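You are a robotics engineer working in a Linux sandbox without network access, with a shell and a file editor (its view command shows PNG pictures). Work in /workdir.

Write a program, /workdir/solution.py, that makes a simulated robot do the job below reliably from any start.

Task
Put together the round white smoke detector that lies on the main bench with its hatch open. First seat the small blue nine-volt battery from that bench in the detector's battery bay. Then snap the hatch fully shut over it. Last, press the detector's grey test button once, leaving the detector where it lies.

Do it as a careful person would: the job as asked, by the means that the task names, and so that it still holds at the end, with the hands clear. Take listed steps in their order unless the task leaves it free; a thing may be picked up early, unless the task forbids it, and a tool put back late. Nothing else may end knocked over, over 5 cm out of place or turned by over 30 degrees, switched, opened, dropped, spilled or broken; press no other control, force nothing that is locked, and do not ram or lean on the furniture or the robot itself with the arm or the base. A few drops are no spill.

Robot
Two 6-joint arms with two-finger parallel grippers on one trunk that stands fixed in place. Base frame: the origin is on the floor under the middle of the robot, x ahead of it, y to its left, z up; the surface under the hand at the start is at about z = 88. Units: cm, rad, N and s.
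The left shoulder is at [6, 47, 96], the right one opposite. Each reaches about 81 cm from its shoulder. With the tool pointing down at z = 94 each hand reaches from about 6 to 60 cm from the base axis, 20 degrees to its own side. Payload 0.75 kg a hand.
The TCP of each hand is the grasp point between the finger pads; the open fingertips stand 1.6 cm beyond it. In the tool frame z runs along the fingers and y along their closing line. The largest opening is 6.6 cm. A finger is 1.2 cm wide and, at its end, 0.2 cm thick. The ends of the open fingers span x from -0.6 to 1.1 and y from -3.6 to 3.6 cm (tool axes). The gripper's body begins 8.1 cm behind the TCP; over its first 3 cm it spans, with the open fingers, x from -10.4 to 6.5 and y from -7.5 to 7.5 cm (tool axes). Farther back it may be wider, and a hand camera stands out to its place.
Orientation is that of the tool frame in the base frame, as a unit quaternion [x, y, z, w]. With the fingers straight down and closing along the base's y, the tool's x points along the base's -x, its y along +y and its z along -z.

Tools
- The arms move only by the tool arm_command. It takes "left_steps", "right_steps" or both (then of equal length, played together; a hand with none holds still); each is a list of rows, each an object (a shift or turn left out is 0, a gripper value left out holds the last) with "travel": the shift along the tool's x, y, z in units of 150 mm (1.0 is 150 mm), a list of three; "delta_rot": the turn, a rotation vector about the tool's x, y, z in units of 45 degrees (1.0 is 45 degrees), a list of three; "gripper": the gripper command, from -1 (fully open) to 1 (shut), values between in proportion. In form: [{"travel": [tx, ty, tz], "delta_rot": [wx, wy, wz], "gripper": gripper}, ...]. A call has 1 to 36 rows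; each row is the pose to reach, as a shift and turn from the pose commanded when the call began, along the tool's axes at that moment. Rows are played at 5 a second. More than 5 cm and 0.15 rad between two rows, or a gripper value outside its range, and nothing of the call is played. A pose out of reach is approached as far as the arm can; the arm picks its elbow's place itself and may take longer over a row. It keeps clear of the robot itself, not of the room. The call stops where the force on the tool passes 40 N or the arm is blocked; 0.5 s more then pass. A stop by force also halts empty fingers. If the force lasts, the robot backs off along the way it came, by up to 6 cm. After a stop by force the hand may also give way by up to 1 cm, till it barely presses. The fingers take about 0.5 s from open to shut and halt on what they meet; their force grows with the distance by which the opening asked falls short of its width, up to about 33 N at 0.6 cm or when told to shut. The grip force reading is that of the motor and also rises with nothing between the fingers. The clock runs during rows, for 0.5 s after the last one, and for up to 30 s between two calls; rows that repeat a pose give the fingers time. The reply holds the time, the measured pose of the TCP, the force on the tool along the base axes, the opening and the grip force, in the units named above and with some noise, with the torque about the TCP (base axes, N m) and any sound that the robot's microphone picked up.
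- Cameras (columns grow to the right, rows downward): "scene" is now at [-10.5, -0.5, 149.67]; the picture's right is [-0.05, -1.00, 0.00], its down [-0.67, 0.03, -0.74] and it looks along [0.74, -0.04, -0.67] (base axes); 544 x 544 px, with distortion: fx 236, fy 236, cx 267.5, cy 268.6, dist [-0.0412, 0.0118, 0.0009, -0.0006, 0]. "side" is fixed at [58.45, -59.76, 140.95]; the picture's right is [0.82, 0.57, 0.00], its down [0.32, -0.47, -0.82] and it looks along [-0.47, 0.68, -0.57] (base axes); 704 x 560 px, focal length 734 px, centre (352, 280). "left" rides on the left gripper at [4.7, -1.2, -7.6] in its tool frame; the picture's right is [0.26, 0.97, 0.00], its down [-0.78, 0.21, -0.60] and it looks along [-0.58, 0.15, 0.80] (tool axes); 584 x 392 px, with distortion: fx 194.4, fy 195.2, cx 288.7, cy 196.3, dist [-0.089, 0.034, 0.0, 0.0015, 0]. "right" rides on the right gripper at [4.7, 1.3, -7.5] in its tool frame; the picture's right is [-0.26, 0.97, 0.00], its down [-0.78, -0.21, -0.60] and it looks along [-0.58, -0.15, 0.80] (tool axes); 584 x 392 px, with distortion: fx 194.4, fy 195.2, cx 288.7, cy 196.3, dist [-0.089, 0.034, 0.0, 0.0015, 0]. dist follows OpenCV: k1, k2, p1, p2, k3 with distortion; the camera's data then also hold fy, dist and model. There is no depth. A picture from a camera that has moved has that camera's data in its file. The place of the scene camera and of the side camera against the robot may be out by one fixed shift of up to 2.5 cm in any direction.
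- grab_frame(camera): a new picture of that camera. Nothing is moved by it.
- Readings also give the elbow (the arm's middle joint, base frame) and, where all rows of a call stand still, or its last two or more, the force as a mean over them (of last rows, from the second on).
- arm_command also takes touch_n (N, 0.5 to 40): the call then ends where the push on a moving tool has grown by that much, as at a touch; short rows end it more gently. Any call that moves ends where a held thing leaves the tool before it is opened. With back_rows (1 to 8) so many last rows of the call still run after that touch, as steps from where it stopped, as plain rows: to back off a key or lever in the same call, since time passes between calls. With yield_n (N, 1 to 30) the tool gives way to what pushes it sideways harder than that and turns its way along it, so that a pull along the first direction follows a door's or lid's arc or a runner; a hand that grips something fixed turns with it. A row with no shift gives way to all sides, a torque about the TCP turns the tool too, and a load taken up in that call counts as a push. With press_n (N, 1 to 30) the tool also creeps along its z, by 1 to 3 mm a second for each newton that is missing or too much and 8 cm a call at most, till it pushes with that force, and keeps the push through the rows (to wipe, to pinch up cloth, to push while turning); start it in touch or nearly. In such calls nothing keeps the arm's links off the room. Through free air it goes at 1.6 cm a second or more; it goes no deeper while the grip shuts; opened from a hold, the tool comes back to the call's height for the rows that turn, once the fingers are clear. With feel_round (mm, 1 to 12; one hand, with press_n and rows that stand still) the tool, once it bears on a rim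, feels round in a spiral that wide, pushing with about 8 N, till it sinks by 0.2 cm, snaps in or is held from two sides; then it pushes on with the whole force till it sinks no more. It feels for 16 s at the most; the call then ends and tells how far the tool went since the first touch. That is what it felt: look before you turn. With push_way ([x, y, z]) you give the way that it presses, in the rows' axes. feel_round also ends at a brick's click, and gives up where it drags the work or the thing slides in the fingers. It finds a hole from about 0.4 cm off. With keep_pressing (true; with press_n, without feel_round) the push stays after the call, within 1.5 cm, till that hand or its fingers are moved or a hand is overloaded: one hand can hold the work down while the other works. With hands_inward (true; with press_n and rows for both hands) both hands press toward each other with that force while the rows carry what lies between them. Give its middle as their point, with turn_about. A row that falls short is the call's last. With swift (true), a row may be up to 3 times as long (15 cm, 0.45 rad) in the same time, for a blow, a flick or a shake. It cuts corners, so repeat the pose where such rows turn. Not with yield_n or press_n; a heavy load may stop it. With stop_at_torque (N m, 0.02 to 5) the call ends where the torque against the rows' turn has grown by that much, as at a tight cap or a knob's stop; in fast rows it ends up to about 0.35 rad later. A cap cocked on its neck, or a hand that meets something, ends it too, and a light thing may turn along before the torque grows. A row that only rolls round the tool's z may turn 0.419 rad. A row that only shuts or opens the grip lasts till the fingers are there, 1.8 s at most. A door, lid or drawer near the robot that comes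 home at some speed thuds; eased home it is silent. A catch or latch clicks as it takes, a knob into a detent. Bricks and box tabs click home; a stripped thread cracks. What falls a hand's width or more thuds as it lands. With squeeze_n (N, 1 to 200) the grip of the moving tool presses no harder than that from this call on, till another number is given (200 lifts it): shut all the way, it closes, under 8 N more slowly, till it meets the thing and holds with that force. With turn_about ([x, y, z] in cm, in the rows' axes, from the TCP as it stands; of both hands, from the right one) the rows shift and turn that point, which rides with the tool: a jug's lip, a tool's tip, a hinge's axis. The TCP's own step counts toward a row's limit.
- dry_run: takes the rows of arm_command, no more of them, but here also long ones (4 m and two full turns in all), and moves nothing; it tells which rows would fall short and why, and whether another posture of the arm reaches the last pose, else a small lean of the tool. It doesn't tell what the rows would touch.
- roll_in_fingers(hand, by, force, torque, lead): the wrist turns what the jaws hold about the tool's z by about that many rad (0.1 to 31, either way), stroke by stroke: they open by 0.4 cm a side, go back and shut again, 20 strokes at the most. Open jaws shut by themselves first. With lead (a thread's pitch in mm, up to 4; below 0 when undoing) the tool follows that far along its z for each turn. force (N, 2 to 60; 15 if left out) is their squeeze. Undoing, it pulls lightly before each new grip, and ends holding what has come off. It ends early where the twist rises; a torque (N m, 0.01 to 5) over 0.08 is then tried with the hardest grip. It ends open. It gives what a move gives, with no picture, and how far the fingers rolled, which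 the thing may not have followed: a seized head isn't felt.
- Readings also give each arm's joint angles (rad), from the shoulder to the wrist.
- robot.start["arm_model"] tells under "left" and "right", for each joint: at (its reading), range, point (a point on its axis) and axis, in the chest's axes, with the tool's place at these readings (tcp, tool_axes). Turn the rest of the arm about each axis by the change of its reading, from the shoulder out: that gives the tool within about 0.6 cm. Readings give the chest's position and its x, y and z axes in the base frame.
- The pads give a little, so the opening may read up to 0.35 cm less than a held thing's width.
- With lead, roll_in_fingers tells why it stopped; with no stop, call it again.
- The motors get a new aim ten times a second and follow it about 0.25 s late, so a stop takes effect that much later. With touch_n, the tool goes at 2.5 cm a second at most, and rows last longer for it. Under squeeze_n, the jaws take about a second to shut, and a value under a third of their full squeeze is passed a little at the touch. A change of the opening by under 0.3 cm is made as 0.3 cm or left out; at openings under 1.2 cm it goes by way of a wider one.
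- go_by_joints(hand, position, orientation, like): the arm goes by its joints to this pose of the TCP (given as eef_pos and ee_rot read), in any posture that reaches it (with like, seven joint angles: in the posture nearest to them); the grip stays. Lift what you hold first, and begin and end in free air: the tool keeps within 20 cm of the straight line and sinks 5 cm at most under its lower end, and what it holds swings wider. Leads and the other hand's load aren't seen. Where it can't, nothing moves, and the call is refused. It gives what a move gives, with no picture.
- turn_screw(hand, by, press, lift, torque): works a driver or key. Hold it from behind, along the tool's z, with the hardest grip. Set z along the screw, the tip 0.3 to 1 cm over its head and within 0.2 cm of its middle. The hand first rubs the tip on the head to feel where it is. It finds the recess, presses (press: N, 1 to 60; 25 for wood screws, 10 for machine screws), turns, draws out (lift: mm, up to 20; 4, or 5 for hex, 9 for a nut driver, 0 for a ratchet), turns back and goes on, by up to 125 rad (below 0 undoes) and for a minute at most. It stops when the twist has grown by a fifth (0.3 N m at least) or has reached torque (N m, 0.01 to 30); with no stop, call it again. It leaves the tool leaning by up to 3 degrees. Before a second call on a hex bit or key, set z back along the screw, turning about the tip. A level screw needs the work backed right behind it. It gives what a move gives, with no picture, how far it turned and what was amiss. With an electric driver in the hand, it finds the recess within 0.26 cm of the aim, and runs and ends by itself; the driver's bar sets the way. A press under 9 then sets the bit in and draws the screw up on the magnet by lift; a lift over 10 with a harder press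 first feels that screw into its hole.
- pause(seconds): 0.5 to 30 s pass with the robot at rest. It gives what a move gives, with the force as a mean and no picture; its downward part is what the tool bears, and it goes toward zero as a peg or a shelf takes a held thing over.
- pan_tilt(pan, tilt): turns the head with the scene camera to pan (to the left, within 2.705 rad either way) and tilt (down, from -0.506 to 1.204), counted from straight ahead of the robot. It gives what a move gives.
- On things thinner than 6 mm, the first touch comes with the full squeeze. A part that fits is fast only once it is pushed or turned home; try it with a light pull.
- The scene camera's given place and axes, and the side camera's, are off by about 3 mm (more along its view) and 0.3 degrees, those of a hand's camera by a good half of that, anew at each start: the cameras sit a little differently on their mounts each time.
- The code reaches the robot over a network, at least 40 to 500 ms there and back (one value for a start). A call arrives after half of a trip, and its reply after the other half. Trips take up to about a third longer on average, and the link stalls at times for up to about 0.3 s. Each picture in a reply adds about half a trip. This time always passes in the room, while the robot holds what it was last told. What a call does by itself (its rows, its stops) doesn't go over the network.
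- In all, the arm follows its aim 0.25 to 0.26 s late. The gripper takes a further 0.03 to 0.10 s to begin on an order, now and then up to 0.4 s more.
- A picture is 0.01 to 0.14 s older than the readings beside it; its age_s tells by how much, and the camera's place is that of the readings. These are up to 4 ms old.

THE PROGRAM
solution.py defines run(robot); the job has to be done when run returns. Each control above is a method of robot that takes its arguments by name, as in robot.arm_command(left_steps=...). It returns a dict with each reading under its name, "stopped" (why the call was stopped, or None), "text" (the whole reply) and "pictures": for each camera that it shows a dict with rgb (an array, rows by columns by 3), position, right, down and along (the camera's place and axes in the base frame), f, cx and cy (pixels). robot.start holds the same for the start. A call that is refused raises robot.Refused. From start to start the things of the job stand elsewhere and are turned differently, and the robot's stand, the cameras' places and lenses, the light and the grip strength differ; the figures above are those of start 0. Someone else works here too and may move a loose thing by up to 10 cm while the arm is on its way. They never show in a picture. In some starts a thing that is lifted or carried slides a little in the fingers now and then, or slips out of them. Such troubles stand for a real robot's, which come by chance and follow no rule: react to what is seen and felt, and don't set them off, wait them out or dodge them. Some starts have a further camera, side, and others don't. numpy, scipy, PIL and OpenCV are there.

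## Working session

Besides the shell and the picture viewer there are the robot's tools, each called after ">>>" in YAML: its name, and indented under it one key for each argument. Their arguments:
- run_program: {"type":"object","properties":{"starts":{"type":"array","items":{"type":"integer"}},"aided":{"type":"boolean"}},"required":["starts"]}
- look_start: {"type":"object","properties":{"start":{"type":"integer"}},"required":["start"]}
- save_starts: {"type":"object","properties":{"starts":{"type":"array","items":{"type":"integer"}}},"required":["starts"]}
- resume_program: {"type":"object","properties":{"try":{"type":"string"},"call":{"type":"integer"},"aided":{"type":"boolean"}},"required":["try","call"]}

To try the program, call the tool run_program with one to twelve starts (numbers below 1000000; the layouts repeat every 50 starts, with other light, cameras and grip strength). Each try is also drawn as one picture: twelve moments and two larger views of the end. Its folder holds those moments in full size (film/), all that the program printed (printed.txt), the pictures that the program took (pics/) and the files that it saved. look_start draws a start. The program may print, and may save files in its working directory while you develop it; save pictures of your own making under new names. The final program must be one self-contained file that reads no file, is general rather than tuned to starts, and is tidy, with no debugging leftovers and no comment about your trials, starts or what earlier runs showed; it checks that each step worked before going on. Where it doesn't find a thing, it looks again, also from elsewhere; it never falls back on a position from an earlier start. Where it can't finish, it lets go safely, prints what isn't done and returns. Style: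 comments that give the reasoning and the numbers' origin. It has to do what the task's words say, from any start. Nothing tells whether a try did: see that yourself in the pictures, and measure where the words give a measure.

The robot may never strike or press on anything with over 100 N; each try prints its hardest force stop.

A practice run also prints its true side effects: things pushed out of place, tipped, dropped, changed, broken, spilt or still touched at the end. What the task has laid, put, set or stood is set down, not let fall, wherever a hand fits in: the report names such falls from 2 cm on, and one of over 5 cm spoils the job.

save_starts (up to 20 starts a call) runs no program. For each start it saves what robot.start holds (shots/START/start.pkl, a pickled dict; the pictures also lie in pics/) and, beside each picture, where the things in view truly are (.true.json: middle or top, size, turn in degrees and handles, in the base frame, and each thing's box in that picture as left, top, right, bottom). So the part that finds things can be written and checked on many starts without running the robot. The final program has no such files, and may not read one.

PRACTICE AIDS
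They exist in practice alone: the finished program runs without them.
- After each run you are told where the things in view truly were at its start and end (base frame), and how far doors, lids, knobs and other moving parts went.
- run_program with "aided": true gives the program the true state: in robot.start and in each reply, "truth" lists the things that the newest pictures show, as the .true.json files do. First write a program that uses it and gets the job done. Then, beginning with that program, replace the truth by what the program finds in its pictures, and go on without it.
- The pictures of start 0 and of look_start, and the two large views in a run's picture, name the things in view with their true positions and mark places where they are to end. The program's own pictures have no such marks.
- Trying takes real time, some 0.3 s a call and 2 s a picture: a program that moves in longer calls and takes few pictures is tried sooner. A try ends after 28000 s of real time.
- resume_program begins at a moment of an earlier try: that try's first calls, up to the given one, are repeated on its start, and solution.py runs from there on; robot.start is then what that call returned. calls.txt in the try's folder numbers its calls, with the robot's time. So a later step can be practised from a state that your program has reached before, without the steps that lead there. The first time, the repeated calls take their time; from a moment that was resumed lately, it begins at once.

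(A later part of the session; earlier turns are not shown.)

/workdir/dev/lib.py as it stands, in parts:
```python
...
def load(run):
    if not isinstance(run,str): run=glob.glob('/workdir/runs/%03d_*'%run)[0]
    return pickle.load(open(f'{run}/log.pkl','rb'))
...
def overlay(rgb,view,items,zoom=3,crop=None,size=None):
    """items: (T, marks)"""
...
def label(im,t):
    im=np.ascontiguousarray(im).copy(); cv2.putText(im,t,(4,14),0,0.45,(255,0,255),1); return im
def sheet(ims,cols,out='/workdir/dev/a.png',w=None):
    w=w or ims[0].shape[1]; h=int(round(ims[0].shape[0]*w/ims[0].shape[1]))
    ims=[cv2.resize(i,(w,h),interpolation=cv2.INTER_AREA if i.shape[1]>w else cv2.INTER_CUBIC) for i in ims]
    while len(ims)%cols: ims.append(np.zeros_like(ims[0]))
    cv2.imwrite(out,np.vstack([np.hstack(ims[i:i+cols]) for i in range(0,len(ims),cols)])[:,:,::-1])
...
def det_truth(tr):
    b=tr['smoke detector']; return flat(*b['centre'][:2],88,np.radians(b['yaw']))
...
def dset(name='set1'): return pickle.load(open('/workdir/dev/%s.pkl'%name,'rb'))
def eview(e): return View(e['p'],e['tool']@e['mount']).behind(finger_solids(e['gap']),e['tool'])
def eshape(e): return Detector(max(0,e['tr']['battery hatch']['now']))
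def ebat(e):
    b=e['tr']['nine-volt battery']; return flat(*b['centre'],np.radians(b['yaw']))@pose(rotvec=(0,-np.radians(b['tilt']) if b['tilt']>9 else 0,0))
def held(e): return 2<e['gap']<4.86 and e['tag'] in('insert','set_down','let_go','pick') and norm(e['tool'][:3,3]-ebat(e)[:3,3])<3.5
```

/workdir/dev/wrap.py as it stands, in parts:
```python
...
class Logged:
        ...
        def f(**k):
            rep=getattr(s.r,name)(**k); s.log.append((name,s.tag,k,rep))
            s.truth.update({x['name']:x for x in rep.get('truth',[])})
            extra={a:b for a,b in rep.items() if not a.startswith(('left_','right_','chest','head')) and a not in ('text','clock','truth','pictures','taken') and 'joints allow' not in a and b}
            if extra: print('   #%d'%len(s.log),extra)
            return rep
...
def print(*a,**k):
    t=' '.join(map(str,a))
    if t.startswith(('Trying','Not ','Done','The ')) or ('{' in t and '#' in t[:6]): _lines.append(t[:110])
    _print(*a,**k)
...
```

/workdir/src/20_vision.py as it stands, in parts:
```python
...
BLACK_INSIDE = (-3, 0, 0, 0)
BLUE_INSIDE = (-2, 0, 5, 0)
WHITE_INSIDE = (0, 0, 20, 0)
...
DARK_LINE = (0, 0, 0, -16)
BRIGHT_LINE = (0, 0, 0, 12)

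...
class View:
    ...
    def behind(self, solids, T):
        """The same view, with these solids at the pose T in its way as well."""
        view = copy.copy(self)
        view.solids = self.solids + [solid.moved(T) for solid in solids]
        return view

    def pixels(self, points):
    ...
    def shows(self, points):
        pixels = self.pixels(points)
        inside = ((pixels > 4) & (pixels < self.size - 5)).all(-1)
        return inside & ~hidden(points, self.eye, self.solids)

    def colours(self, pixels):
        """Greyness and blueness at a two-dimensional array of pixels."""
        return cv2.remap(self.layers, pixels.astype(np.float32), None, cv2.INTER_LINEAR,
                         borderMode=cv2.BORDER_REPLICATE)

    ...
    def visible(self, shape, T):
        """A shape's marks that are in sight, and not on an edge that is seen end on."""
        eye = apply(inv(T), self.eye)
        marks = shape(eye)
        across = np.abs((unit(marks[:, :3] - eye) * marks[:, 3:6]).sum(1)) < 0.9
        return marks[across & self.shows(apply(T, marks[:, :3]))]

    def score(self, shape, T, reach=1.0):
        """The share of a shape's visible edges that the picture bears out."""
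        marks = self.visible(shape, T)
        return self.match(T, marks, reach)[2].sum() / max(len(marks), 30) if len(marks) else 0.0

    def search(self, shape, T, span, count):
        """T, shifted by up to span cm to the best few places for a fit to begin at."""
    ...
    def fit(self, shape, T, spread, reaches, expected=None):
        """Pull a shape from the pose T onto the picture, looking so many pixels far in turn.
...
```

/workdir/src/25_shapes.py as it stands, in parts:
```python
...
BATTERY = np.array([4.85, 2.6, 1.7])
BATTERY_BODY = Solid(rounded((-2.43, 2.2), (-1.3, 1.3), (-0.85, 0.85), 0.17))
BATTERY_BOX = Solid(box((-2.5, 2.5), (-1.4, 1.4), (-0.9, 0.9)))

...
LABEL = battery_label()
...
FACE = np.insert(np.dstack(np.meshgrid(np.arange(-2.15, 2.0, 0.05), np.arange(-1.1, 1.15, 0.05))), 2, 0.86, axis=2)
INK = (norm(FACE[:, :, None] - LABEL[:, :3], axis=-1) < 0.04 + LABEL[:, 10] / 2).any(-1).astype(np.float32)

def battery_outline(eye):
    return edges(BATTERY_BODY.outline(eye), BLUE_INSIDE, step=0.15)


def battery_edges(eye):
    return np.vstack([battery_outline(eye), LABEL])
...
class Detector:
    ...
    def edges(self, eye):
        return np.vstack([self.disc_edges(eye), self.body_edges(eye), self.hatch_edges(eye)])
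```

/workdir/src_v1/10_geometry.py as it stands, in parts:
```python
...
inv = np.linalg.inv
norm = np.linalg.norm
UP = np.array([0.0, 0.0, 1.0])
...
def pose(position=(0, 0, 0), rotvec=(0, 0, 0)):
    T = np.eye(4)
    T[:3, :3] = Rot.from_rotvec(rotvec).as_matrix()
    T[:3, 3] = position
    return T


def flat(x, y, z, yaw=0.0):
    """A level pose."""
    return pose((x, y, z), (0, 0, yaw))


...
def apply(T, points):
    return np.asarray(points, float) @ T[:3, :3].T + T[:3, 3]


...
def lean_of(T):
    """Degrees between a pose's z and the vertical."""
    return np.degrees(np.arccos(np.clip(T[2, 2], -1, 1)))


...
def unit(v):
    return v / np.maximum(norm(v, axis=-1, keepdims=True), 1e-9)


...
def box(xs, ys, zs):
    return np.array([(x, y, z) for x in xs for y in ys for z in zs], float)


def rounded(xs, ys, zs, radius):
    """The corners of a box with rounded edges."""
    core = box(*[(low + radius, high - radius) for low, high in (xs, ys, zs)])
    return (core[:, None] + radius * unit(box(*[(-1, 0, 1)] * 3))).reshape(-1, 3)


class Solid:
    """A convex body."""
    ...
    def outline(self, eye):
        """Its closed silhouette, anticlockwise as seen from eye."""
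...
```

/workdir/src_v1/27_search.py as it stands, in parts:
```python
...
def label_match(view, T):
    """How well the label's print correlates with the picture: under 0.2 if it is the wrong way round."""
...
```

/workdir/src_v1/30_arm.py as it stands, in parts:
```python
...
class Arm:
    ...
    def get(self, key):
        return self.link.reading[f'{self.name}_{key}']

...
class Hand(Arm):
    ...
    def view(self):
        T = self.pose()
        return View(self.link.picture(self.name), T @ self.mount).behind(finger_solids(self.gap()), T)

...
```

View /workdir/dev/a.png

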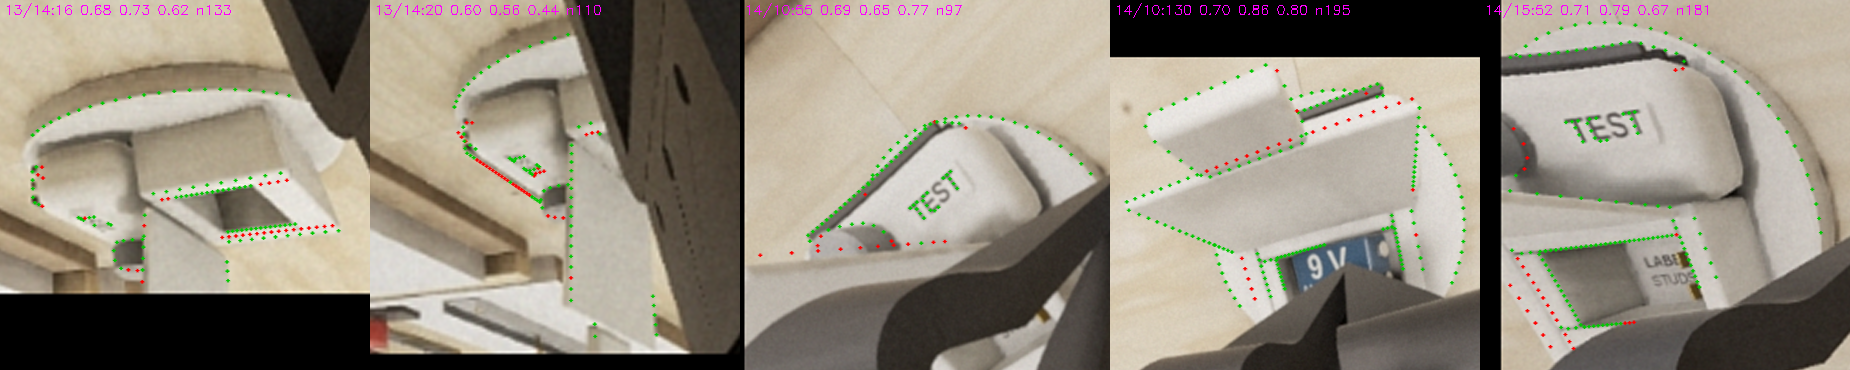

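```bash
cd /workdir; cat > dev/x6.py <<'EOF'
exec(open('/workdir/dev/x1.py').read().split("def job")[0])
R=pickle.load(open('dev/R2.pkl','rb')); rows=[]
for e in S:
    b=max(R[e['id']][0],key=lambda x:x[0]); sh=eshape(e)
    if not(b[0]>.7 and b[3]>120 and b[1]>.6) or sh.angle<100 or e['gap']<2: continue
    D=b[4]; B=D@inv(det_truth(e['tr']))@ebat(e); B[:3,3]+=0.04*UP
    v=eview(e).behind(sh.solids,D)
    if len(v.visible(battery_outline,B))<30: continue
    rel=inv(D)@B
    kind='held' if held(e) else 'bench' if rel[2,3]<1.2 else 'seat' if rel[2,3]<2.3 else 'spring'
    rows.append((e,v,D,B,kind))
if __name__=='__main__':
  ims={}
  for e,v,D,B,kind in rows:
    T=v.fit(battery_outline,B,(1,1,1,5,5,10),(4,3,2)); T1=T
    T=v.fit(battery_edges,T,(1,1,1,5,5,10),(2,2,1.5),B)
    d1=apply(inv(D),T1[:3,3])-apply(inv(D),B[:3,3]); d=apply(inv(D),T[:3,3])-apply(inv(D),B[:3,3])
    ray=np.degrees(np.arccos(unit(apply(inv(B),v.eye))[2]))
    if kind!='bench' or len(ims.get(kind,[]))<16: print(kind,e['id'],'dist %.0f ray %.0f'%(norm(v.eye-B[:3,3]),ray),d1,d,'lean %.0f/%.0f'%(lean_of(inv(D)@T),e['tr']['nine-volt battery']['tilt']),'out %.2f lab %.2f'%(v.score(battery_outline,T),label_match(v,T)))
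    ims.setdefault(kind,[]).append(label(overlay(e['p']['rgb'],v,[(T,v.visible(battery_outline,T))],size=235),e['id']))
  sheet(ims['seat'][:16]+ims['spring'][:8]+ims['held'][:8]+ims['bench'][:8],8)
EOF
python3 dev/x6.py | sort | awk '$1!="held" || NR%2==0'
```

```text
bench 13/0:13 dist 23 ray 5 [-0.23  0.04  0.64] [-0.23  0.04  0.65] lean 1/0 out 0.84 lab 0.75
bench 13/0:51 dist 13 ray 9 [0.03 0.01 0.35] [0.04 0.01 0.34] lean 1/0 out 0.92 lab 0.64
bench 13/0:55 dist 23 ray 9 [-0.    0.03  0.51] [-0.01  0.02  0.45] lean 1/0 out 0.77 lab 0.47
bench 13/0:57 dist 23 ray 5 [0.04 0.05 0.83] [0.04 0.04 0.84] lean 1/0 out 0.75 lab 0.41
bench 13/0:59 dist 14 ray 9 [0.03 0.02 0.35] [0.04 0.01 0.35] lean 1/0 out 0.90 lab 0.62
bench 13/0:8 dist 38 ray 53 [ 0.12 -0.07  0.17] [ 0.05 -0.04  0.24] lean 1/0 out 0.64 lab 0.35
bench 13/14:10 dist 24 ray 16 [-0.45  0.14 -0.73] [-0.43  0.12 -0.69] lean 2/0 out 0.95 lab 0.88
bench 13/14:12 dist 23 ray 10 [-0.3  -0.14  0.01] [-0.29 -0.16  0.03] lean 2/0 out 0.94 lab 0.64
bench 13/14:14 dist 13 ray 17 [-0.16 -0.03 -0.1 ] [-0.12 -0.06 -0.03] lean 2/0 out 0.95 lab 0.85
bench 13/14:30 dist 23 ray 26 [ 0.1  -0.11  0.05] [ 0.1  -0.11  0.05] lean 0/0 out 0.84 lab 0.00
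bench 13/14:34 dist 23 ray 2 [-0.06  0.    0.7 ] [-0.06  0.    0.7 ] lean 0/0 out 0.85 lab 0.52
bench 13/14:48 dist 24 ray 8 [ 0.05 -0.02  0.19] [ 0.06 -0.03  0.12] lean 2/0 out 0.93 lab 0.86
bench 13/14:50 dist 23 ray 2 [ 0.03 -0.02  0.75] [ 0.04 -0.03  0.68] lean 1/0 out 0.83 lab 0.56
bench 13/14:52 dist 14 ray 3 [0.03 0.01 0.28] [0.03 0.01 0.25] lean 2/0 out 0.86 lab 0.54
bench 14/1:58 dist 14 ray 12 [-0.05  0.03  0.2 ] [-0.04  0.05  0.14] lean 4/0 out 0.95 lab 0.78
bench 14/1:62 dist 24 ray 6 [ 0.04 -0.07  1.01] [ 0.04 -0.07  1.04] lean 1/0 out 0.80 lab 0.29
held 13/0:25 dist 10 ray 12 [-0.05  0.05  0.24] [0.   0.04 0.06] lean 3/5 out 0.61 lab 0.48
held 13/0:47 dist 11 ray 12 [-0.05 -0.09  0.33] [-0.04 -0.06  0.28] lean 3/4 out 0.85 lab 0.45
held 13/0:66 dist 10 ray 11 [-0.    0.09  0.21] [0.   0.08 0.21] lean 2/3 out 0.84 lab 0.58
held 13/0:70 dist 10 ray 11 [-0.01  0.03  0.21] [0.02 0.06 0.1 ] lean 1/1 out 0.75 lab 0.54
held 13/14:61 dist 10 ray 6 [0.06 0.06 0.08] [0.06 0.07 0.06] lean 1/1 out 0.85 lab 0.44
held 14/10:59 dist 10 ray 8 [-0.09 -0.02  0.06] [-0.09 -0.01  0.  ] lean 3/1 out 0.75 lab 0.36
held 14/10:63 dist 10 ray 8 [-0.04 -0.03  0.06] [-0.03 -0.01 -0.02] lean 1/0 out 0.60 lab 0.33
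held 14/10:88 dist 10 ray 11 [-0.02  0.05  0.19] [-0.02  0.05  0.16] lean 1/3 out 0.84 lab 0.45
held 14/10:94 dist 10 ray 28 [ 0.03 -0.17  0.41] [ 0.01 -0.19  0.43] lean 8/13 out 0.60 lab 0.31
held 14/15:101 dist 10 ray 11 [-0.04  0.1   0.18] [-0.03  0.1   0.16] lean 1/4 out 0.88 lab 0.53
held 14/15:52 dist 10 ray 8 [-0.02 -0.18 -0.04] [-0.02 -0.17 -0.06] lean 1/0 out 0.93 lab 0.40
held 14/15:62 dist 10 ray 2 [-0.09  0.19  0.54] [-0.1   0.19  0.57] lean 1/4 out 0.75 lab 0.18
held 14/15:76 dist 10 ray 5 [-0.01  0.08  0.1 ] [-0.01  0.09  0.08] lean 2/1 out 0.89 lab 0.31
held 14/15:97 dist 10 ray 9 [-0.04  0.    0.17] [-0.03  0.    0.17] lean 3/0 out 0.93 lab 0.51
held 14/16:31 dist 10 ray 10 [0.06 0.07 0.16] [0.06 0.09 0.11] lean 0/2 out 0.81 lab 0.43
held 14/1:32 dist 10 ray 12 [ 0.02 -0.04  0.26] [0.01 0.09 0.05] lean 2/1 out 0.78 lab 0.76
held 14/1:52 dist 10 ray 9 [-0.02  0.17 -0.09] [-0.03  0.13  0.  ] lean 4/5 out 0.54 lab 0.86
held 14/1:74 dist 10 ray 9 [0.03 0.01 0.23] [0.03 0.01 0.22] lean 1/0 out 0.89 lab 0.52
held 14/1:78 dist 10 ray 8 [-0.05  0.08  0.08] [-0.05  0.08  0.05] lean 1/1 out 0.71 lab 0.54
held 14/26:63 dist 11 ray 11 [0.02 0.04 0.28] [0.07 0.09 0.1 ] lean 2/3 out 0.64 lab 0.64
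held 14/30:142 dist 10 ray 9 [-0.15  0.1   0.42] [-0.17  0.09  0.4 ] lean 4/4 out 0.83 lab 0.43
held 14/30:175 dist 10 ray 5 [-0.15  0.09  0.11] [-0.15  0.09  0.09] lean 1/2 out 0.89 lab 0.39
held 14/30:281 dist 10 ray 9 [-0.12  0.1   0.16] [-0.12  0.09  0.09] lean 0/2 out 0.85 lab 0.51
held 14/30:327 dist 10 ray 9 [-0.15  0.02  0.13] [-0.14  0.01  0.11] lean 1/3 out 0.88 lab 0.52
held 14/30:42 dist 10 ray 13 [-0.05  0.02  0.2 ] [-0.01  0.01  0.07] lean 1/1 out 0.56 lab 0.73
held 14/5:46 dist 10 ray 6 [0.06 0.07 0.09] [0.06 0.08 0.05] lean 0/1 out 0.64 lab 0.40
held 14/5:74 dist 10 ray 10 [0.   0.03 0.06] [-0.    0.03  0.04] lean 2/4 out 0.89 lab 0.18
held 14/7:51 dist 10 ray 10 [-0.05  0.05  0.23] [-0.05  0.06  0.2 ] lean 3/3 out 0.85 lab 0.58
seat 13/0:101 dist 23 ray 12 [ 0.04 -0.22  0.29] [ 0.03 -0.    0.36] lean 2/0 out 0.51 lab 0.77
seat 13/0:108 dist 16 ray 11 [-0.01  0.03  0.86] [ 0.05 -0.01  1.02] lean 5/0 out 0.69 lab 0.28
seat 13/0:79 dist 15 ray 6 [0.13 0.05 1.14] [0.12 0.05 1.14] lean 1/0 out 0.66 lab 0.25
seat 13/0:89 dist 22 ray 10 [0.22 0.02 2.57] [0.2  0.03 2.57] lean 1/0 out 0.54 lab 0.25
seat 13/0:91 dist 25 ray 35 [0.49 0.03 1.09] [0.54 0.03 1.09] lean 2/0 out 0.80 lab 0.67
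seat 13/0:96 dist 22 ray 29 [ 0.29 -0.45  1.07] [ 0.17 -0.21  0.7 ] lean 1/0 out 0.62 lab 0.88
seat 13/0:99 dist 23 ray 30 [ 0.3  -0.56  1.15] [ 0.18 -0.24  0.76] lean 2/0 out 0.48 lab 0.85
seat 13/14:68 dist 13 ray 3 [-0.1  -0.05  0.33] [-0.09 -0.05  0.28] lean 2/0 out 0.80 lab 0.58
seat 14/10:134 dist 15 ray 6 [-0.03  0.03  0.61] [-0.03  0.03  0.61] lean 1/0 out 0.76 lab 0.32
seat 14/10:146 dist 16 ray 12 [ 0.   -0.03  0.76] [-0.03 -0.06  0.55] lean 1/0 out 0.60 lab 0.53
seat 14/16:40 dist 15 ray 5 [-0.07 -0.06  0.26] [-0.07 -0.06  0.27] lean 2/0 out 0.73 lab 0.49
seat 14/1:103 dist 16 ray 11 [-0.05  0.09  0.57] [-0.05  0.09  0.53] lean 3/0 out 0.78 lab 0.46
seat 14/1:109 dist 16 ray 9 [-0.04  0.06  0.54] [-0.05  0.    0.49] lean 2/0 out 0.63 lab 0.49
seat 14/1:115 dist 15 ray 35 [-0.03 -0.28  0.5 ] [-0.06  0.11  0.16] lean 3/0 out 0.52 lab 0.88
seat 14/1:91 dist 16 ray 6 [-0.05  0.01  0.54] [-0.05  0.    0.54] lean 1/0 out 0.84 lab 0.36
seat 14/26:72 dist 16 ray 4 [-0.08 -0.11  0.38] [-0.08 -0.1   0.37] lean 2/0 out 0.73 lab 0.45
seat 14/5:79 dist 15 ray 4 [-0.14  0.08  0.94] [-0.11  0.09  0.87] lean 6/0 out 0.73 lab 0.36
seat 14/5:85 dist 15 ray 4 [-0.11  0.04  0.61] [-0.13  0.02  0.63] lean 3/0 out 0.89 lab 0.39
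seat 14/5:97 dist 16 ray 8 [-0.2   0.06  0.91] [-0.21  0.03  1.  ] lean 4/0 out 0.73 lab 0.34
seat 14/7:58 dist 15 ray 4 [-0.03 -0.01  0.08] [-0.03 -0.01  0.1 ] lean 0/0 out 0.55 lab 0.32
seat 14/7:64 dist 15 ray 4 [-0.22  0.08  0.96] [-0.19  0.09  0.91] lean 5/0 out 0.71 lab 0.34
seat 14/7:76 dist 16 ray 9 [-0.2   0.06  0.88] [-0.21  0.05  0.92] lean 3/0 out 0.72 lab 0.38
spring 13/0:73 dist 13 ray 35 [-0.01  0.04 -0.26] [-0.04  0.05 -0.25] lean 29/29 out 0.74 lab 0.91
spring 14/10:128 dist 13 ray 35 [-0.07 -0.15  0.53] [-0.07 -0.15  0.47] lean 31/27 out 0.63 lab 0.83
spring 14/16:34 dist 14 ray 19 [ 0.    0.05 -0.34] [ 0.04  0.06 -0.07] lean 29/28 out 0.73 lab 0.93
spring 14/1:85 dist 13 ray 29 [-0.17 -0.07  0.25] [-0.1   0.05 -0.09] lean 27/26 out 0.71 lab 0.92
spring 14/26:66 dist 14 ray 21 [ 0.05  0.04 -0.5 ] [ 0.08  0.05 -0.43] lean 26/29 out 0.79 lab 0.91
```

View /workdir/dev/a.png

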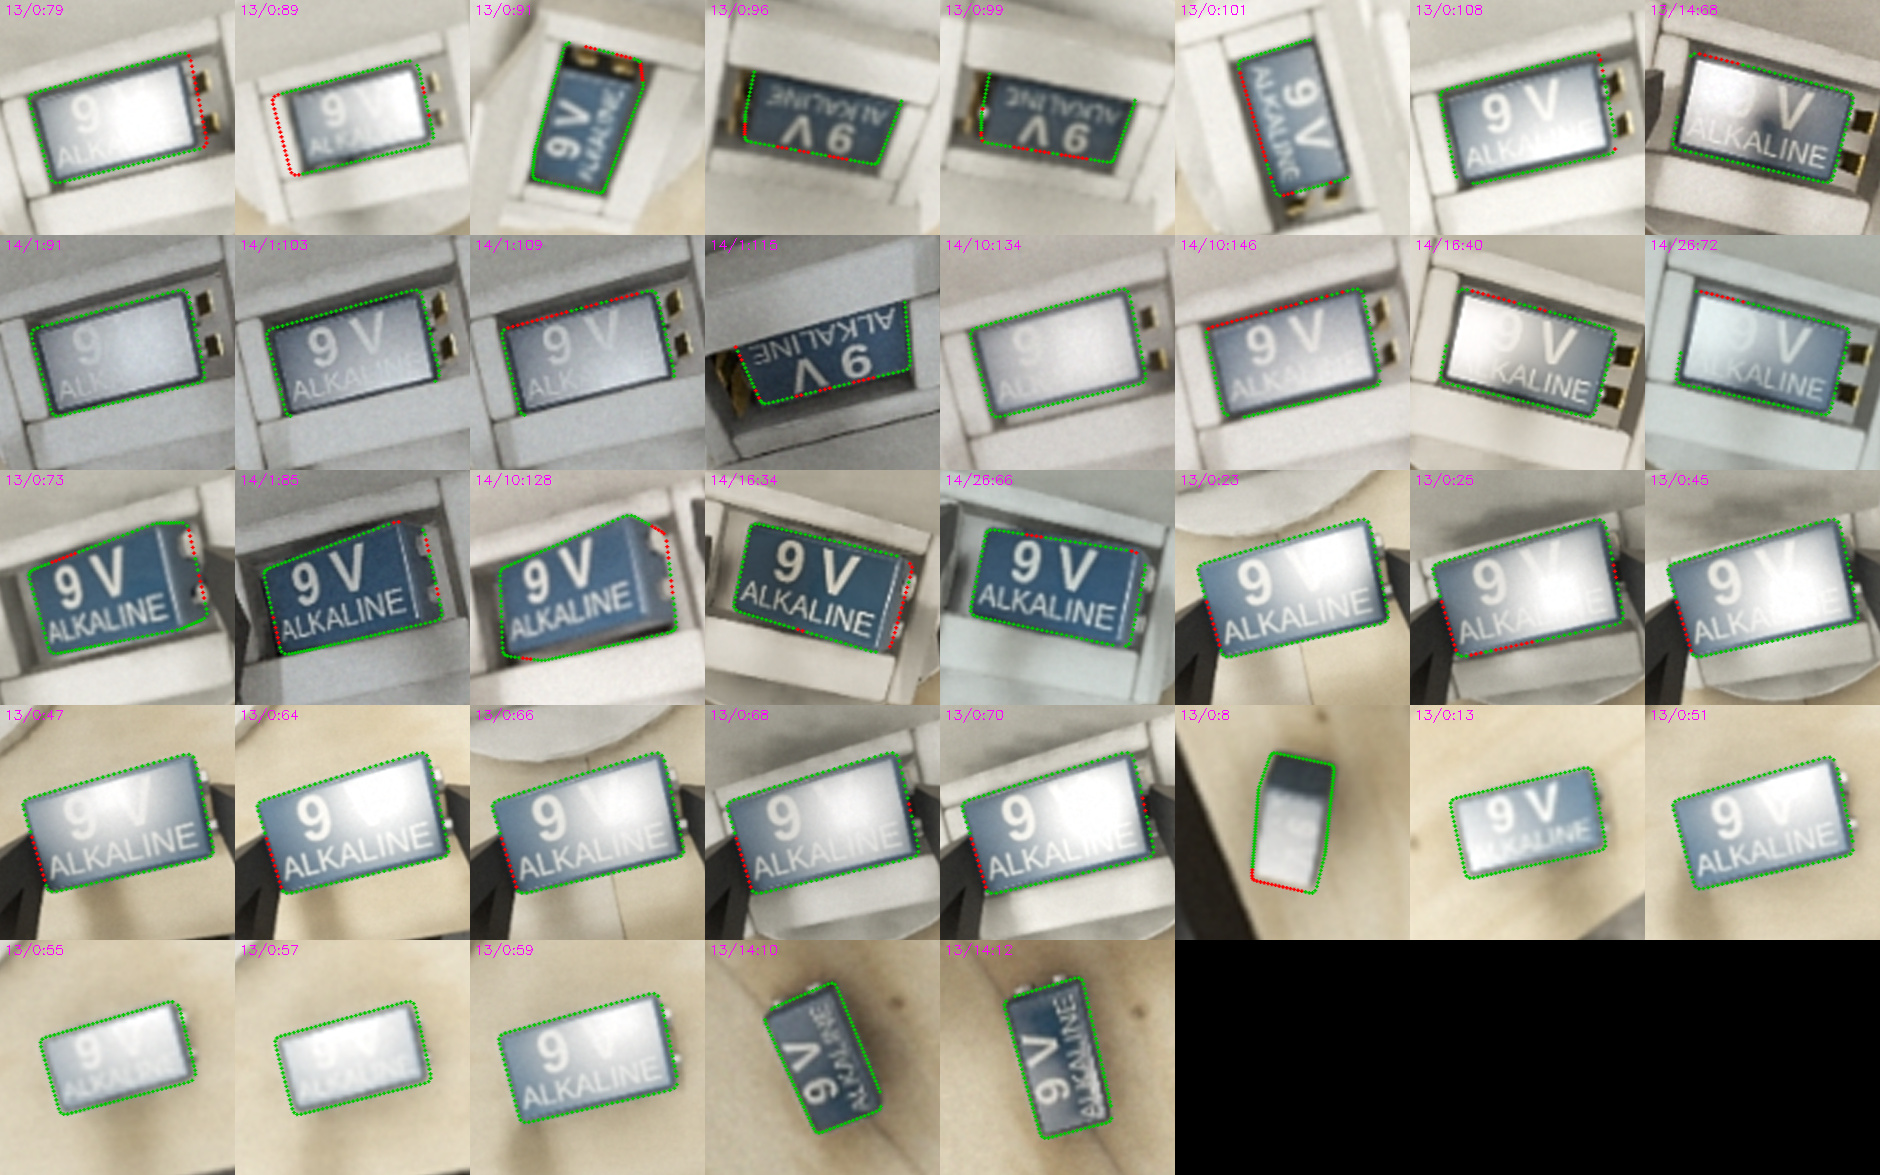

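```bash
cd /workdir; cat > dev/x7.py <<'EOF'
exec(open('/workdir/dev/x6.py').read().split("if __name__")[0])
rows=[r for r in rows if norm(r[1].eye-r[3][:3,3])<26]
def run(kind,gain,shrink=0.,ls=1.):
    body=Solid(rounded((-2.43+shrink,2.2-shrink),(-1.3+shrink,1.3-shrink),(-.85,.85),0.17))
    lab=LABEL.copy(); lab[:,9]=gain; lab[:,:2]*=ls
    ol=lambda eye: edges(body.outline(eye),kind,step=0.15); both=lambda eye: np.vstack([ol(eye),lab])
    out={}
    for e,v,D,B,k in rows:
        T=v.fit(ol,B,(1,1,1,5,5,10),(4,3,2)); T1=T
        T=v.fit(both,T,(1,1,1,5,5,10),(2,2,1.5,1.5),B)
        dist=norm(v.eye-B[:3,3]); k=k+('F' if dist>19 else '')
        out.setdefault(k,[]).append([norm(v.eye-B[:3,3])-norm(v.eye-X[:3,3]) for X in (T1,T)]+[v.score(ol,T)])
    print(kind,gain,shrink,ls,' | '.join('%s %+.2f±%.2f %+.2f±%.2f s%.2f'%(k,*[f(np.array(x)[:,j]) for j in (0,1) for f in (np.median,np.std)],np.percentile(np.array(x)[:,2],10)) for k,x in sorted(out.items()) if k!='seatF'),flush=True)
for a in [((-2,0,5,0),12),((-1,0,6,0),12),((0,0,7,0),12),((0,0,7,0),30),((-.5,0,7,0),30),((0,0,10,0),50),((-1,0,6,0),30,.03)]: run(*a)
EOF
export OMP_NUM_THREADS=1 OPENBLAS_NUM_THREADS=1; python3 dev/x7.py
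```

```text
(-2, 0, 5, 0) 12 0.0 1.0 bench +0.28±0.13 +0.27±0.12 s0.86 | benchF +0.50±0.72 +0.45±0.67 s0.66 | held +0.15±0.12 +0.10±0.11 s0.62 | seat +0.60±0.27 +0.53±0.33 s0.57 | spring -0.26±0.39 -0.09±0.31 s0.66
(-1, 0, 6, 0) 12 0.0 1.0 bench +0.25±0.14 +0.24±0.12 s0.89 | benchF +0.38±0.81 +0.35±0.75 s0.70 | held +0.13±0.10 +0.08±0.09 s0.72 | seat +0.41±0.14 +0.38±0.17 s0.64 | spring -0.33±0.23 -0.12±0.19 s0.71
(0, 0, 7, 0) 12 0.0 1.0 bench +0.21±0.13 +0.21±0.12 s0.89 | benchF +0.16±0.90 +0.19±0.83 s0.73 | held +0.10±0.08 +0.05±0.08 s0.74 | seat +0.22±0.11 +0.22±0.11 s0.64 | spring -0.34±0.13 -0.35±0.20 s0.74
(0, 0, 7, 0) 30 0.0 1.0 bench +0.21±0.13 +0.20±0.11 s0.89 | benchF +0.16±0.90 +0.16±0.80 s0.73 | held +0.10±0.08 +0.05±0.08 s0.75 | seat +0.22±0.11 +0.15±0.08 s0.63 | spring -0.34±0.13 -0.35±0.19 s0.72
(-0.5, 0, 7, 0) 30 0.0 1.0 bench +0.23±0.14 +0.22±0.11 s0.91 | benchF +0.26±0.86 +0.25±0.77 s0.74 | held +0.12±0.08 +0.06±0.08 s0.76 | seat +0.31±0.12 +0.26±0.12 s0.67 | spring -0.33±0.22 -0.16±0.18 s0.72
(0, 0, 10, 0) 50 0.0 1.0 bench +0.21±0.13 +0.20±0.11 s0.96 | benchF +0.16±0.91 +0.16±0.82 s0.85 | held +0.11±0.08 +0.06±0.08 s0.82 | seat +0.22±0.12 +0.15±0.10 s0.76 | spring -0.15±0.13 -0.29±0.15 s0.68
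(-1, 0, 6, 0) 30 0.03 1.0 bench +0.49±0.17 +0.43±0.15 s0.89 | benchF +0.65±0.79 +0.58±0.70 s0.69 | held +0.31±0.11 +0.22±0.10 s0.71 | seat +0.59±0.14 +0.52±0.21 s0.57 | spring -0.02±0.26 +0.04±0.18 s0.71
```

```bash
cd /workdir; python3 - <<'EOF'
p='/workdir/src/20_vision.py'; s=open(p).read()
s=s.replace('BLUE_INSIDE = (-2, 0, 5, 0)','BLUE_INSIDE = (0, 0, 8, 0)').replace('BRIGHT_LINE = (0, 0, 0, 12)','BRIGHT_LINE = (0, 0, 0, 30)')
open(p,'w').write(s)
p='/workdir/src/25_shapes.py'; s=open(p).read()
s=s.replace('rounded((-2.43, 2.2), (-1.3, 1.3), (-0.85, 0.85), 0.17)','rounded((-2.45, 2.22), (-1.32, 1.32), (-0.85, 0.85), 0.17)')
open(p,'w').write(s)
EOF
cat > dev/x8.py <<'EOF'
exec(open('/workdir/dev/x1.py').read().split("def job")[0])
S=dset()
def lm(view,T,eps):
    points = apply(T, FACE)
    seen = view.shows(points.reshape(-1, 3)).reshape(INK.shape)
    if seen.mean() < 0.3 or apply(inv(T), view.eye)[2] < 2: return 0.0
    weight = seen.astype(np.float32)
    def blur(image,size): return cv2.GaussianBlur(image*weight,(0,0),size)/(cv2.GaussianBlur(weight,(0,0),size)+1e-3)
    def detail(image,eps,a,b):
        d=blur(image,a)-blur(image,b)
        d=d/(np.sqrt(blur(d*d,10))+eps)
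        return unit(d[seen]-d[seen].mean())
    eps,a,b=eps
    return detail(view.colours(view.pixels(points))[...,0],eps,a,b)@detail(INK,0.1,a,b)
EP=[(9,2.6,9),(.01,2.6,9),(.01,1.5,4),(.003,1.5,4),(.003,1.5,2.5),(.003,2,5)]
def job(a):
    k,e=a; rng=np.random.default_rng(k); sh=eshape(e); v=eview(e); B=ebat(e); D=det_truth(e['tr'])
    if B[2,3]<80 or e['gap']<2: return None
    n=e['note']
    if k in RR and RR[k][0]>.7 and RR[k][3]>100: B=RR[k][4]@inv(D)@B; D=RR[k][4]
    v=v.behind(sh.solids,D)
    if len(v.visible(battery_outline,B))<50 or norm(v.eye-B[:3,3])>30: return None
    res=[]
    for trial in range(2):
        G=B@pose(rng.normal(0,.6,3),np.radians(rng.normal(0,1,3)*(2,2,4))) if trial else B
        fits=[]
        for T in [G]+v.search(battery_outline,G,2.5,3):
            T0=T; T=v.fit(battery_outline,T,(1,1,1,5,5,10),(6,4,2)); T=v.fit(battery_edges,T,(1,1,1,5,5,10),(2,2,1.5),T0)
            fits.append((v.score(battery_outline,T),T))
        res.append(fits)
    s,T=max(res[0]+res[1],key=lambda f:f[0])
    F=v.fit(battery_edges,T@flat(-.23,0,0,np.pi),(1,1,1,5,5,10),(2,2,1.5))
    neg=[]
    for dx in (7,-7):
        G=B@pose((dx*.3,dx,0))
        neg+=[(v.score(battery_outline,X),lm(v,X,EP[3])) for X in [v.fit(battery_outline,X,(1,1,1,5,5,10),(6,4,2)) for X in v.search(battery_outline,G,2.5,2)] if norm(X[:2,3]-B[:2,3])>3.5]
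    return e['id'],s,T,[[(f[0],norm(f[1][:3,3]-T[:3,3])) for f in r] for r in res],[lm(v,T,p) for p in EP],[lm(v,F,p) for p in EP],neg,norm(v.eye-B[:3,3]),norm(T[:2,3]-B[:2,3])
R2=pickle.load(open('dev/R2.pkl','rb')); RR={k:max(R2[e['id']][0],key=lambda x:x[0]) for k,e in enumerate(S) if e['id'] in R2}
if __name__=='__main__':
    R=[r for r in Pool(2).map(job,list(enumerate(S)),8) if r]; pickle.dump(R,open('dev/R3.pkl','wb')); print(len(R))
    print('outline',np.histogram([r[1] for r in R],np.arange(0,1.05,.1))[0])
    print('neg    ',np.histogram([x[0] for r in R for x in r[6]],np.arange(0,1.05,.1))[0], max(x[1] for r in R for x in r[6]))
    G=[r for r in R if r[1]>.5]
    print('hit rank',np.bincount([min([i for i,x in enumerate(r[3][1][1:]) if x[1]<.3]+[3]) for r in G]),'direct',np.mean([r[3][1][0][1]<.3 for r in G]))
    for j,p in enumerate(EP): print(p,'right',np.percentile([r[4][j] for r in G],[1,3,10,25,50]),'wrong',np.percentile([r[5][j] for r in G],[50,90,99,100]))
    print([(r[0],round(r[1],2),round(r[4][3],2),round(r[7])) for r in R if r[1]<.6 or r[4][3]<.35])
EOF
export OMP_NUM_THREADS=1 OPENBLAS_NUM_THREADS=1; time python3 dev/x8.py | sed 's/np.float[0-9]*//g'
```

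```text
303
outline [  0   0   0   0   0   0   5  23  58 217]
neg     [624 233 201 113  28   9   0   0   1   0] 0.39064032
hit rank [243  13  11  36] direct 0.34983498349834985
(9, 2.6, 9) right [0.06 0.23 0.36 0.47 0.59] wrong [0.12 0.19 0.25 0.28]
(0.01, 2.6, 9) right [0.12 0.32 0.43 0.51 0.61] wrong [0.12 0.2  0.25 0.29]
(0.01, 1.5, 4) right [0.06 0.13 0.48 0.62 0.68] wrong [0.13 0.22 0.27 0.3 ]
(0.003, 1.5, 4) right [0.06 0.13 0.48 0.62 0.68] wrong [0.14 0.23 0.27 0.3 ]
(0.003, 1.5, 2.5) right [0.04 0.1  0.4  0.59 0.68] wrong [0.13 0.21 0.24 0.25]
(0.003, 2, 5) right [0.13 0.16 0.51 0.6  0.68] wrong [0.14 0.24 0.3  0.33]
[('13/0:73', (0.91), (0.14), 13), ('13/0:91', (0.94), (0.16), 25), ('13/14:16', (0.98), (0.07), 10), ('13/14:20', (0.96), (0.13), 10), ('13/14:22', (0.93), (0.12), 10), ('13/14:26', (0.99), (0.06), 13), ('14/1:62', (0.89), (0.35), 24), ('14/10:21', (0.96), (0.15), 26), ('14/10:128', (0.84), (0.02), 13), ('14/15:143', (0.72), (0.35), 23), ('14/16:8', (0.98), (0.23), 21), ('14/30:58', (0.67), (-0.07), 10), ('14/5:12', (0.98), (0.13), 21), ('14/7:8', (0.88), (0.21), 30), ('14/7:23', (0.93), (0.12), 14), ('14/7:25', (0.91), (0.13), 11), ('14/7:28', (0.84), (0.13), 11), ('14/7:34', (0.94), (0.05), 13)]
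real	1m45.419s
user	3m25.462s
sys	0m1.172s
```

```bash
cd /workdir; cat > dev/x9.py <<'EOF'
exec(open('/workdir/dev/lib.py').read())
S={e['id']:e for e in dset()}; R=pickle.load(open('dev/R3.pkl','rb')); ims=[]
for r in R:
    if r[4][3]<.36:
        e=S[r[0]]; v=eview(e); ims.append(label(overlay(e['p']['rgb'],v,[(r[2],v.visible(battery_edges,r[2]))],size=300),'%s %.2f'%(r[0],r[1])))
sheet(ims,6)
print([(r[0],round(r[7]),np.round(r[3][1][1:],1).tolist()) for r in R if min(x[1] for x in r[3][1][1:])>.3 and (r[7]<19 or min(x[1] for x in r[3][1][1:])>1)])
EOF
python3 dev/x9.py
```

```text
[('13/0:45', 10, [[0.2, 4.0], [0.2, 4.4], [0.2, 4.6]]), ('13/0:68', 10, [[0.2, 2.5], [0.4, 3.4], [0.4, 1.0]]), ('13/0:70', 10, [[0.4, 3.2], [0.3, 2.9], [0.4, 3.1]]), ('13/14:61', 10, [[0.2, 2.2], [0.4, 3.9], [0.4, 3.5]]), ('13/14:65', 10, [[0.3, 2.9], [0.3, 3.0], [0.3, 3.8]]), ('14/1:54', 10, [[0.7, 0.6], [0.7, 0.6], [0.7, 0.9]]), ('14/1:78', 10, [[0.2, 3.8], [0.3, 2.9], [0.3, 4.0]]), ('14/1:82', 10, [[0.3, 3.3], [0.2, 3.4], [0.3, 3.0]]), ('14/1:85', 13, [[0.7, 1.6], [0.8, 2.8], [0.8, 1.7]]), ('14/1:115', 15, [[0.5, 1.8], [0.3, 2.8], [0.5, 2.4]]), ('14/10:59', 10, [[0.2, 2.3], [0.2, 3.2], [0.3, 2.5]]), ('14/10:61', 10, [[0.2, 2.5], [0.3, 3.4], [0.3, 4.7]]), ('14/10:63', 10, [[0.2, 2.5], [0.2, 2.6], [0.2, 2.9]]), ('14/10:88', 10, [[0.3, 3.1], [0.2, 3.6], [0.3, 2.6]]), ('14/10:90', 10, [[0.3, 2.8], [0.4, 2.9], [0.3, 3.1]]), ('14/10:94', 10, [[0.5, 0.8], [0.4, 0.8], [0.7, 0.3]]), ('14/10:98', 10, [[0.4, 0.9], [0.3, 2.4], [0.4, 0.9]]), ('14/10:146', 16, [[0.6, 0.7], [0.5, 1.0], [0.7, 0.8]]), ('14/15:121', 10, [[0.4, 3.1], [0.1, 2.2], [0.1, 3.2]]), ('14/16:27', 10, [[0.2, 2.8], [0.2, 2.4], [0.3, 2.1]]), ('14/16:31', 10, [[0.3, 2.7], [0.3, 3.0], [0.3, 3.2]]), ('14/16:34', 14, [[0.8, 1.9], [0.7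, 1.7], [0.4, 3.3]]), ('14/26:63', 11, [[0.4, 4.7], [0.3, 3.4], [0.4, 2.7]]), ('14/26:66', 14, [[0.9, 1.9], [0.5, 2.3], [0.7, 3.1]]), ('14/30:42', 10, [[0.2, 3.5], [0.3, 2.8], [0.4, 3.3]]), ('14/30:58', 10, [[0.2, 2.8], [0.3, 3.0], [0.2, 2.7]]), ('14/5:46', 10, [[0.2, 2.8], [0.3, 2.8], [0.3, 4.0]]), ('14/5:48', 10, [[0.2, 3.6], [0.3, 3.6], [0.2, 3.7]]), ('14/5:74', 10, [[0.4, 3.4], [0.4, 3.5], [0.4, 3.6]]), ('14/5:76', 10, [[0.4, 2.8], [0.4, 3.2], [0.4, 2.8]]), ('14/7:23', 14, [[0.9, 0.5], [0.7, 2.0], [0.9, 0.5]]), ('14/7:53', 10, [[0.4, 2.6], [0.3, 3.8], [0.4, 3.0]])]
```

View /workdir/dev/a.png

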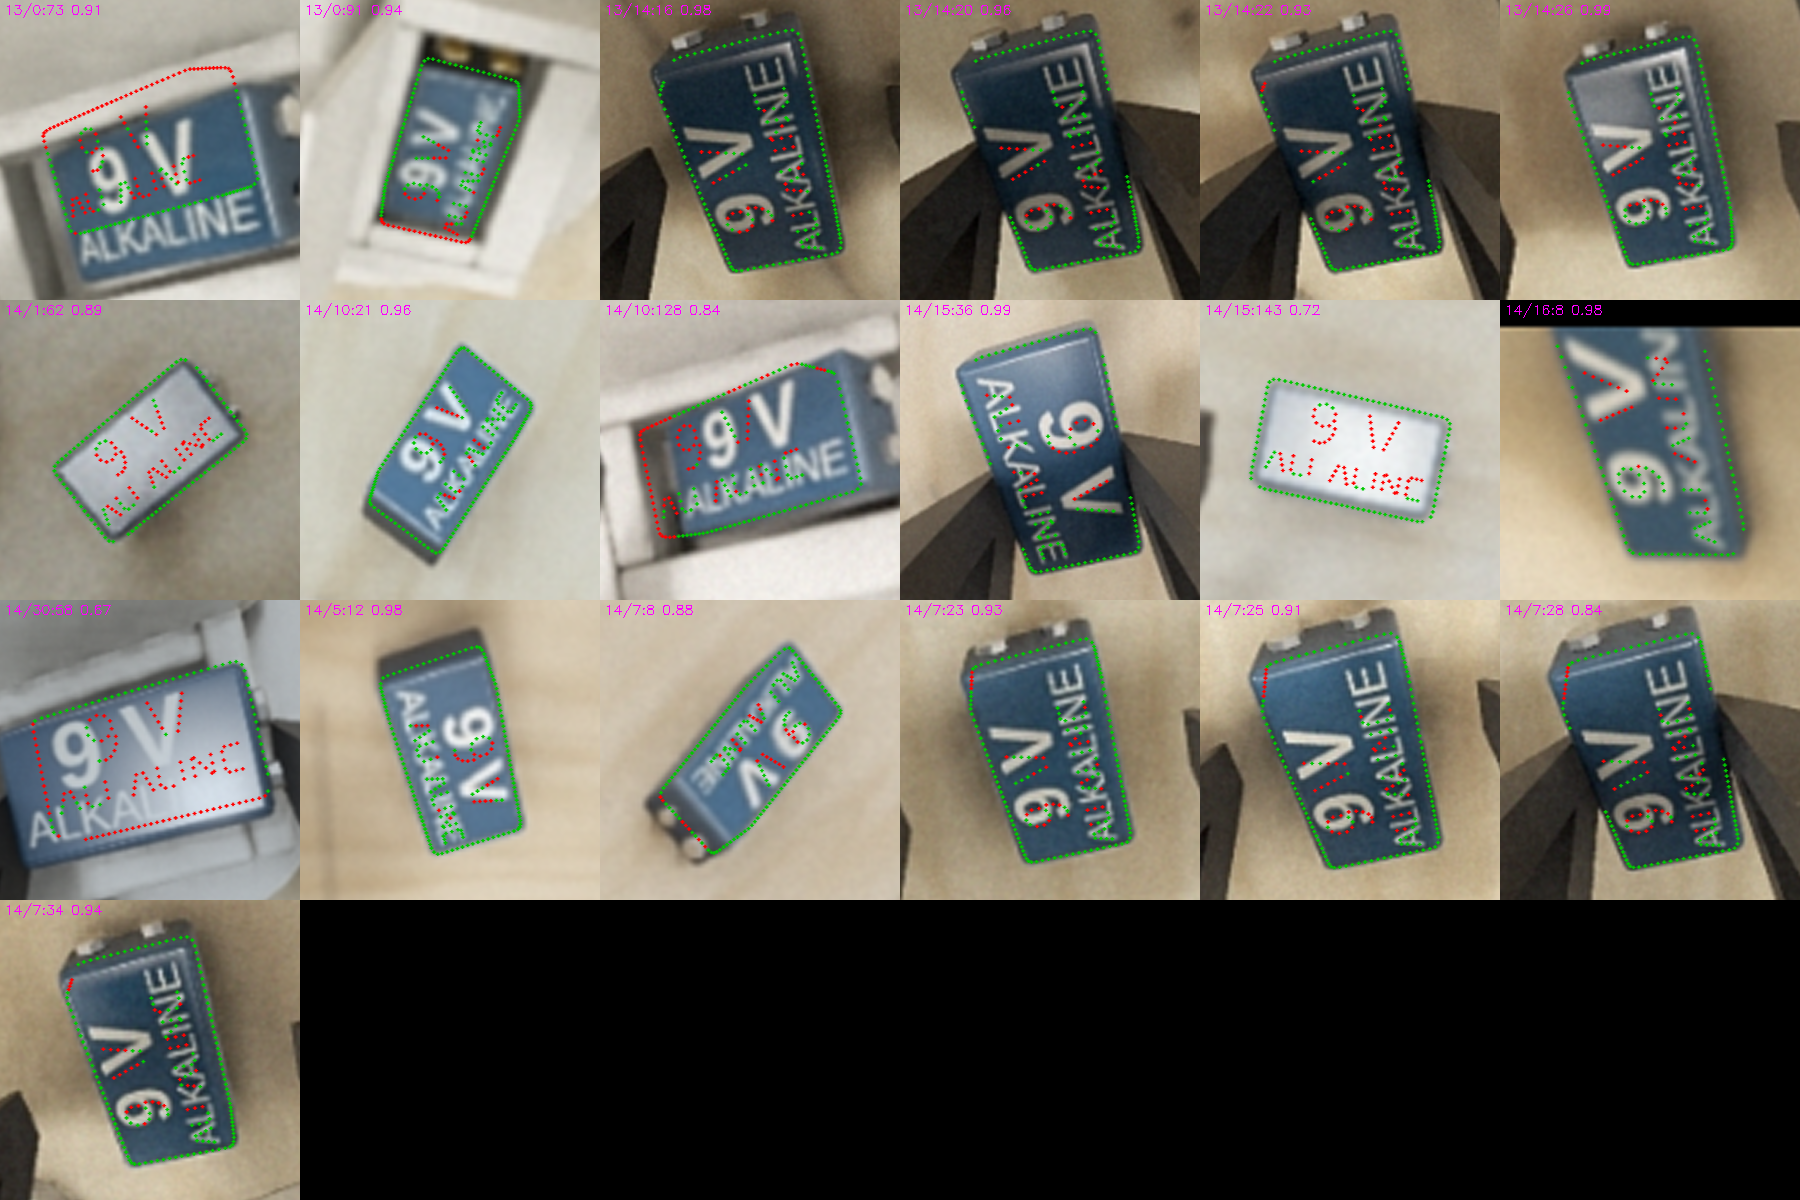

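```bash
cd /workdir; python3 - <<'EOF'
p='/workdir/src/25_shapes.py'; s=open(p).read()
s=s.replace('''def battery_outline(eye):
    return edges(BATTERY_BODY.outline(eye), BLUE_INSIDE, step=0.15)
''','''def battery_outline(eye):
    """The top is blue; the sides, lit only by the bench, are just dark."""
    sides = edges(BATTERY_BODY.outline(eye), BLACK_INSIDE, step=0.2)
    return np.vstack([BATTERY_TOP, sides[sides[:, 2] < 0.3]])
''')
s=s.replace('''BATTERY_BOX =''','''BATTERY_TOP = edges(box((-2.45, 2.22), (-1.32, 1.32), [0.7])[[0, 2, 3, 1, 0]], BLUE_INSIDE, step=0.15)
BATTERY_BOX =''')
open(p,'w').write(s)
p='/workdir/dev/x8.py'; s=open(p).read()
s=s.replace("fits.append((v.score(battery_outline,T),T))","fits.append((v.score(battery_outline,T)+lm(v,T,EP[3]),T))").replace("    F=v.fit","    s=v.score(battery_outline,T)\n    F=v.fit")
s=s.replace("G=B@pose(rng.normal(0,.6,3),","span=.9 if held(e) and k in RR and RR[k][0]>.7 and RR[k][3]>100 else 2.5\n        G=B@pose(rng.normal(0,span/4,3),").replace("[G]+v.search(battery_outline,G,2.5,3)","[G]+v.search(battery_outline,G,span,3)")
open(p,'w').write(s)
EOF
export OMP_NUM_THREADS=1 OPENBLAS_NUM_THREADS=1; time python3 dev/x8.py | sed 's/np.float[0-9]*//g'; python3 dev/x9.py
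```

```text
308
outline [  0   0   0   0   1   1  20  51 119 116]
neg     [672 208 139 130  56  16  10   0   0   0] 0.418833
hit rank [271  12   7  17] direct 0.4495114006514658
(9, 2.6, 9) right [0.01 0.3  0.4  0.49 0.61] wrong [0.12 0.18 0.23 0.25]
(0.01, 2.6, 9) right [0.02 0.39 0.45 0.52 0.63] wrong [0.12 0.2  0.24 0.25]
(0.01, 1.5, 4) right [0.02 0.4  0.54 0.63 0.69] wrong [0.13 0.23 0.27 0.28]
(0.003, 1.5, 4) right [0.02 0.4  0.54 0.63 0.68] wrong [0.14 0.23 0.27 0.29]
(0.003, 1.5, 2.5) right [0.01 0.33 0.47 0.61 0.68] wrong [0.13 0.21 0.24 0.25]
(0.003, 2, 5) right [0.02 0.44 0.55 0.61 0.7 ] wrong [0.14 0.25 0.29 0.31]
[('13/0:89', (0.52), (0.55), 22), ('13/14:30', (0.9), 0.0, 23), ('14/10:98', (0.62), (0.3), 10), ('14/26:8', (0.88), 0.0, 29), ('14/26:17', (0.87), 0.0, 28), ('14/26:19', (0.87), 0.0, 29), ('14/30:58', (0.47), (-0.06), 10)]
[('13/0:73', 13, [[0.4, 2.9], [0.5, 2.3], [0.7, 1.0]]), ('13/0:89', 22, [[0.2, 3.6], [0.3, 3.5], [0.4, 3.2]]), ('14/1:78', 10, [[1.1, 0.6], [0.7, 0.9], [1.1, 0.6]]), ('14/1:85', 13, [[0.7, 1.3], [0.4, 2.1], [0.6, 2.8]]), ('14/1:103', 16, [[0.7, 3.3], [0.9, 2.7], [0.8, 2.8]]), ('14/1:109', 16, [[0.7, 2.9], [0.9, 1.2], [0.6, 3.6]]), ('14/1:115', 15, [[0.5, 1.0], [0.5, 1.0], [0.5, 2.7]]), ('14/10:88', 10, [[0.3, 1.8], [0.3, 1.7], [0.2, 1.5]]), ('14/10:98', 10, [[0.5, 0.8], [0.0, 1.7], [0.5, 0.7]]), ('14/26:66', 14, [[0.6, 1.0], [0.6, 1.3], [0.4, 1.6]]), ('14/30:58', 10, [[0.2, 3.0], [0.3, 4.4], [0.2, 1.6]]), ('14/30:144', 10, [[1.1, 0.4], [0.7, 1.2], [0.2, 3.0]]), ('14/5:46', 10, [[0.7, 0.4], [0.8, 0.6], [0.2, 1.4]])]
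real	2m24.987s
user	4m42.836s
sys	0m1.673s
```

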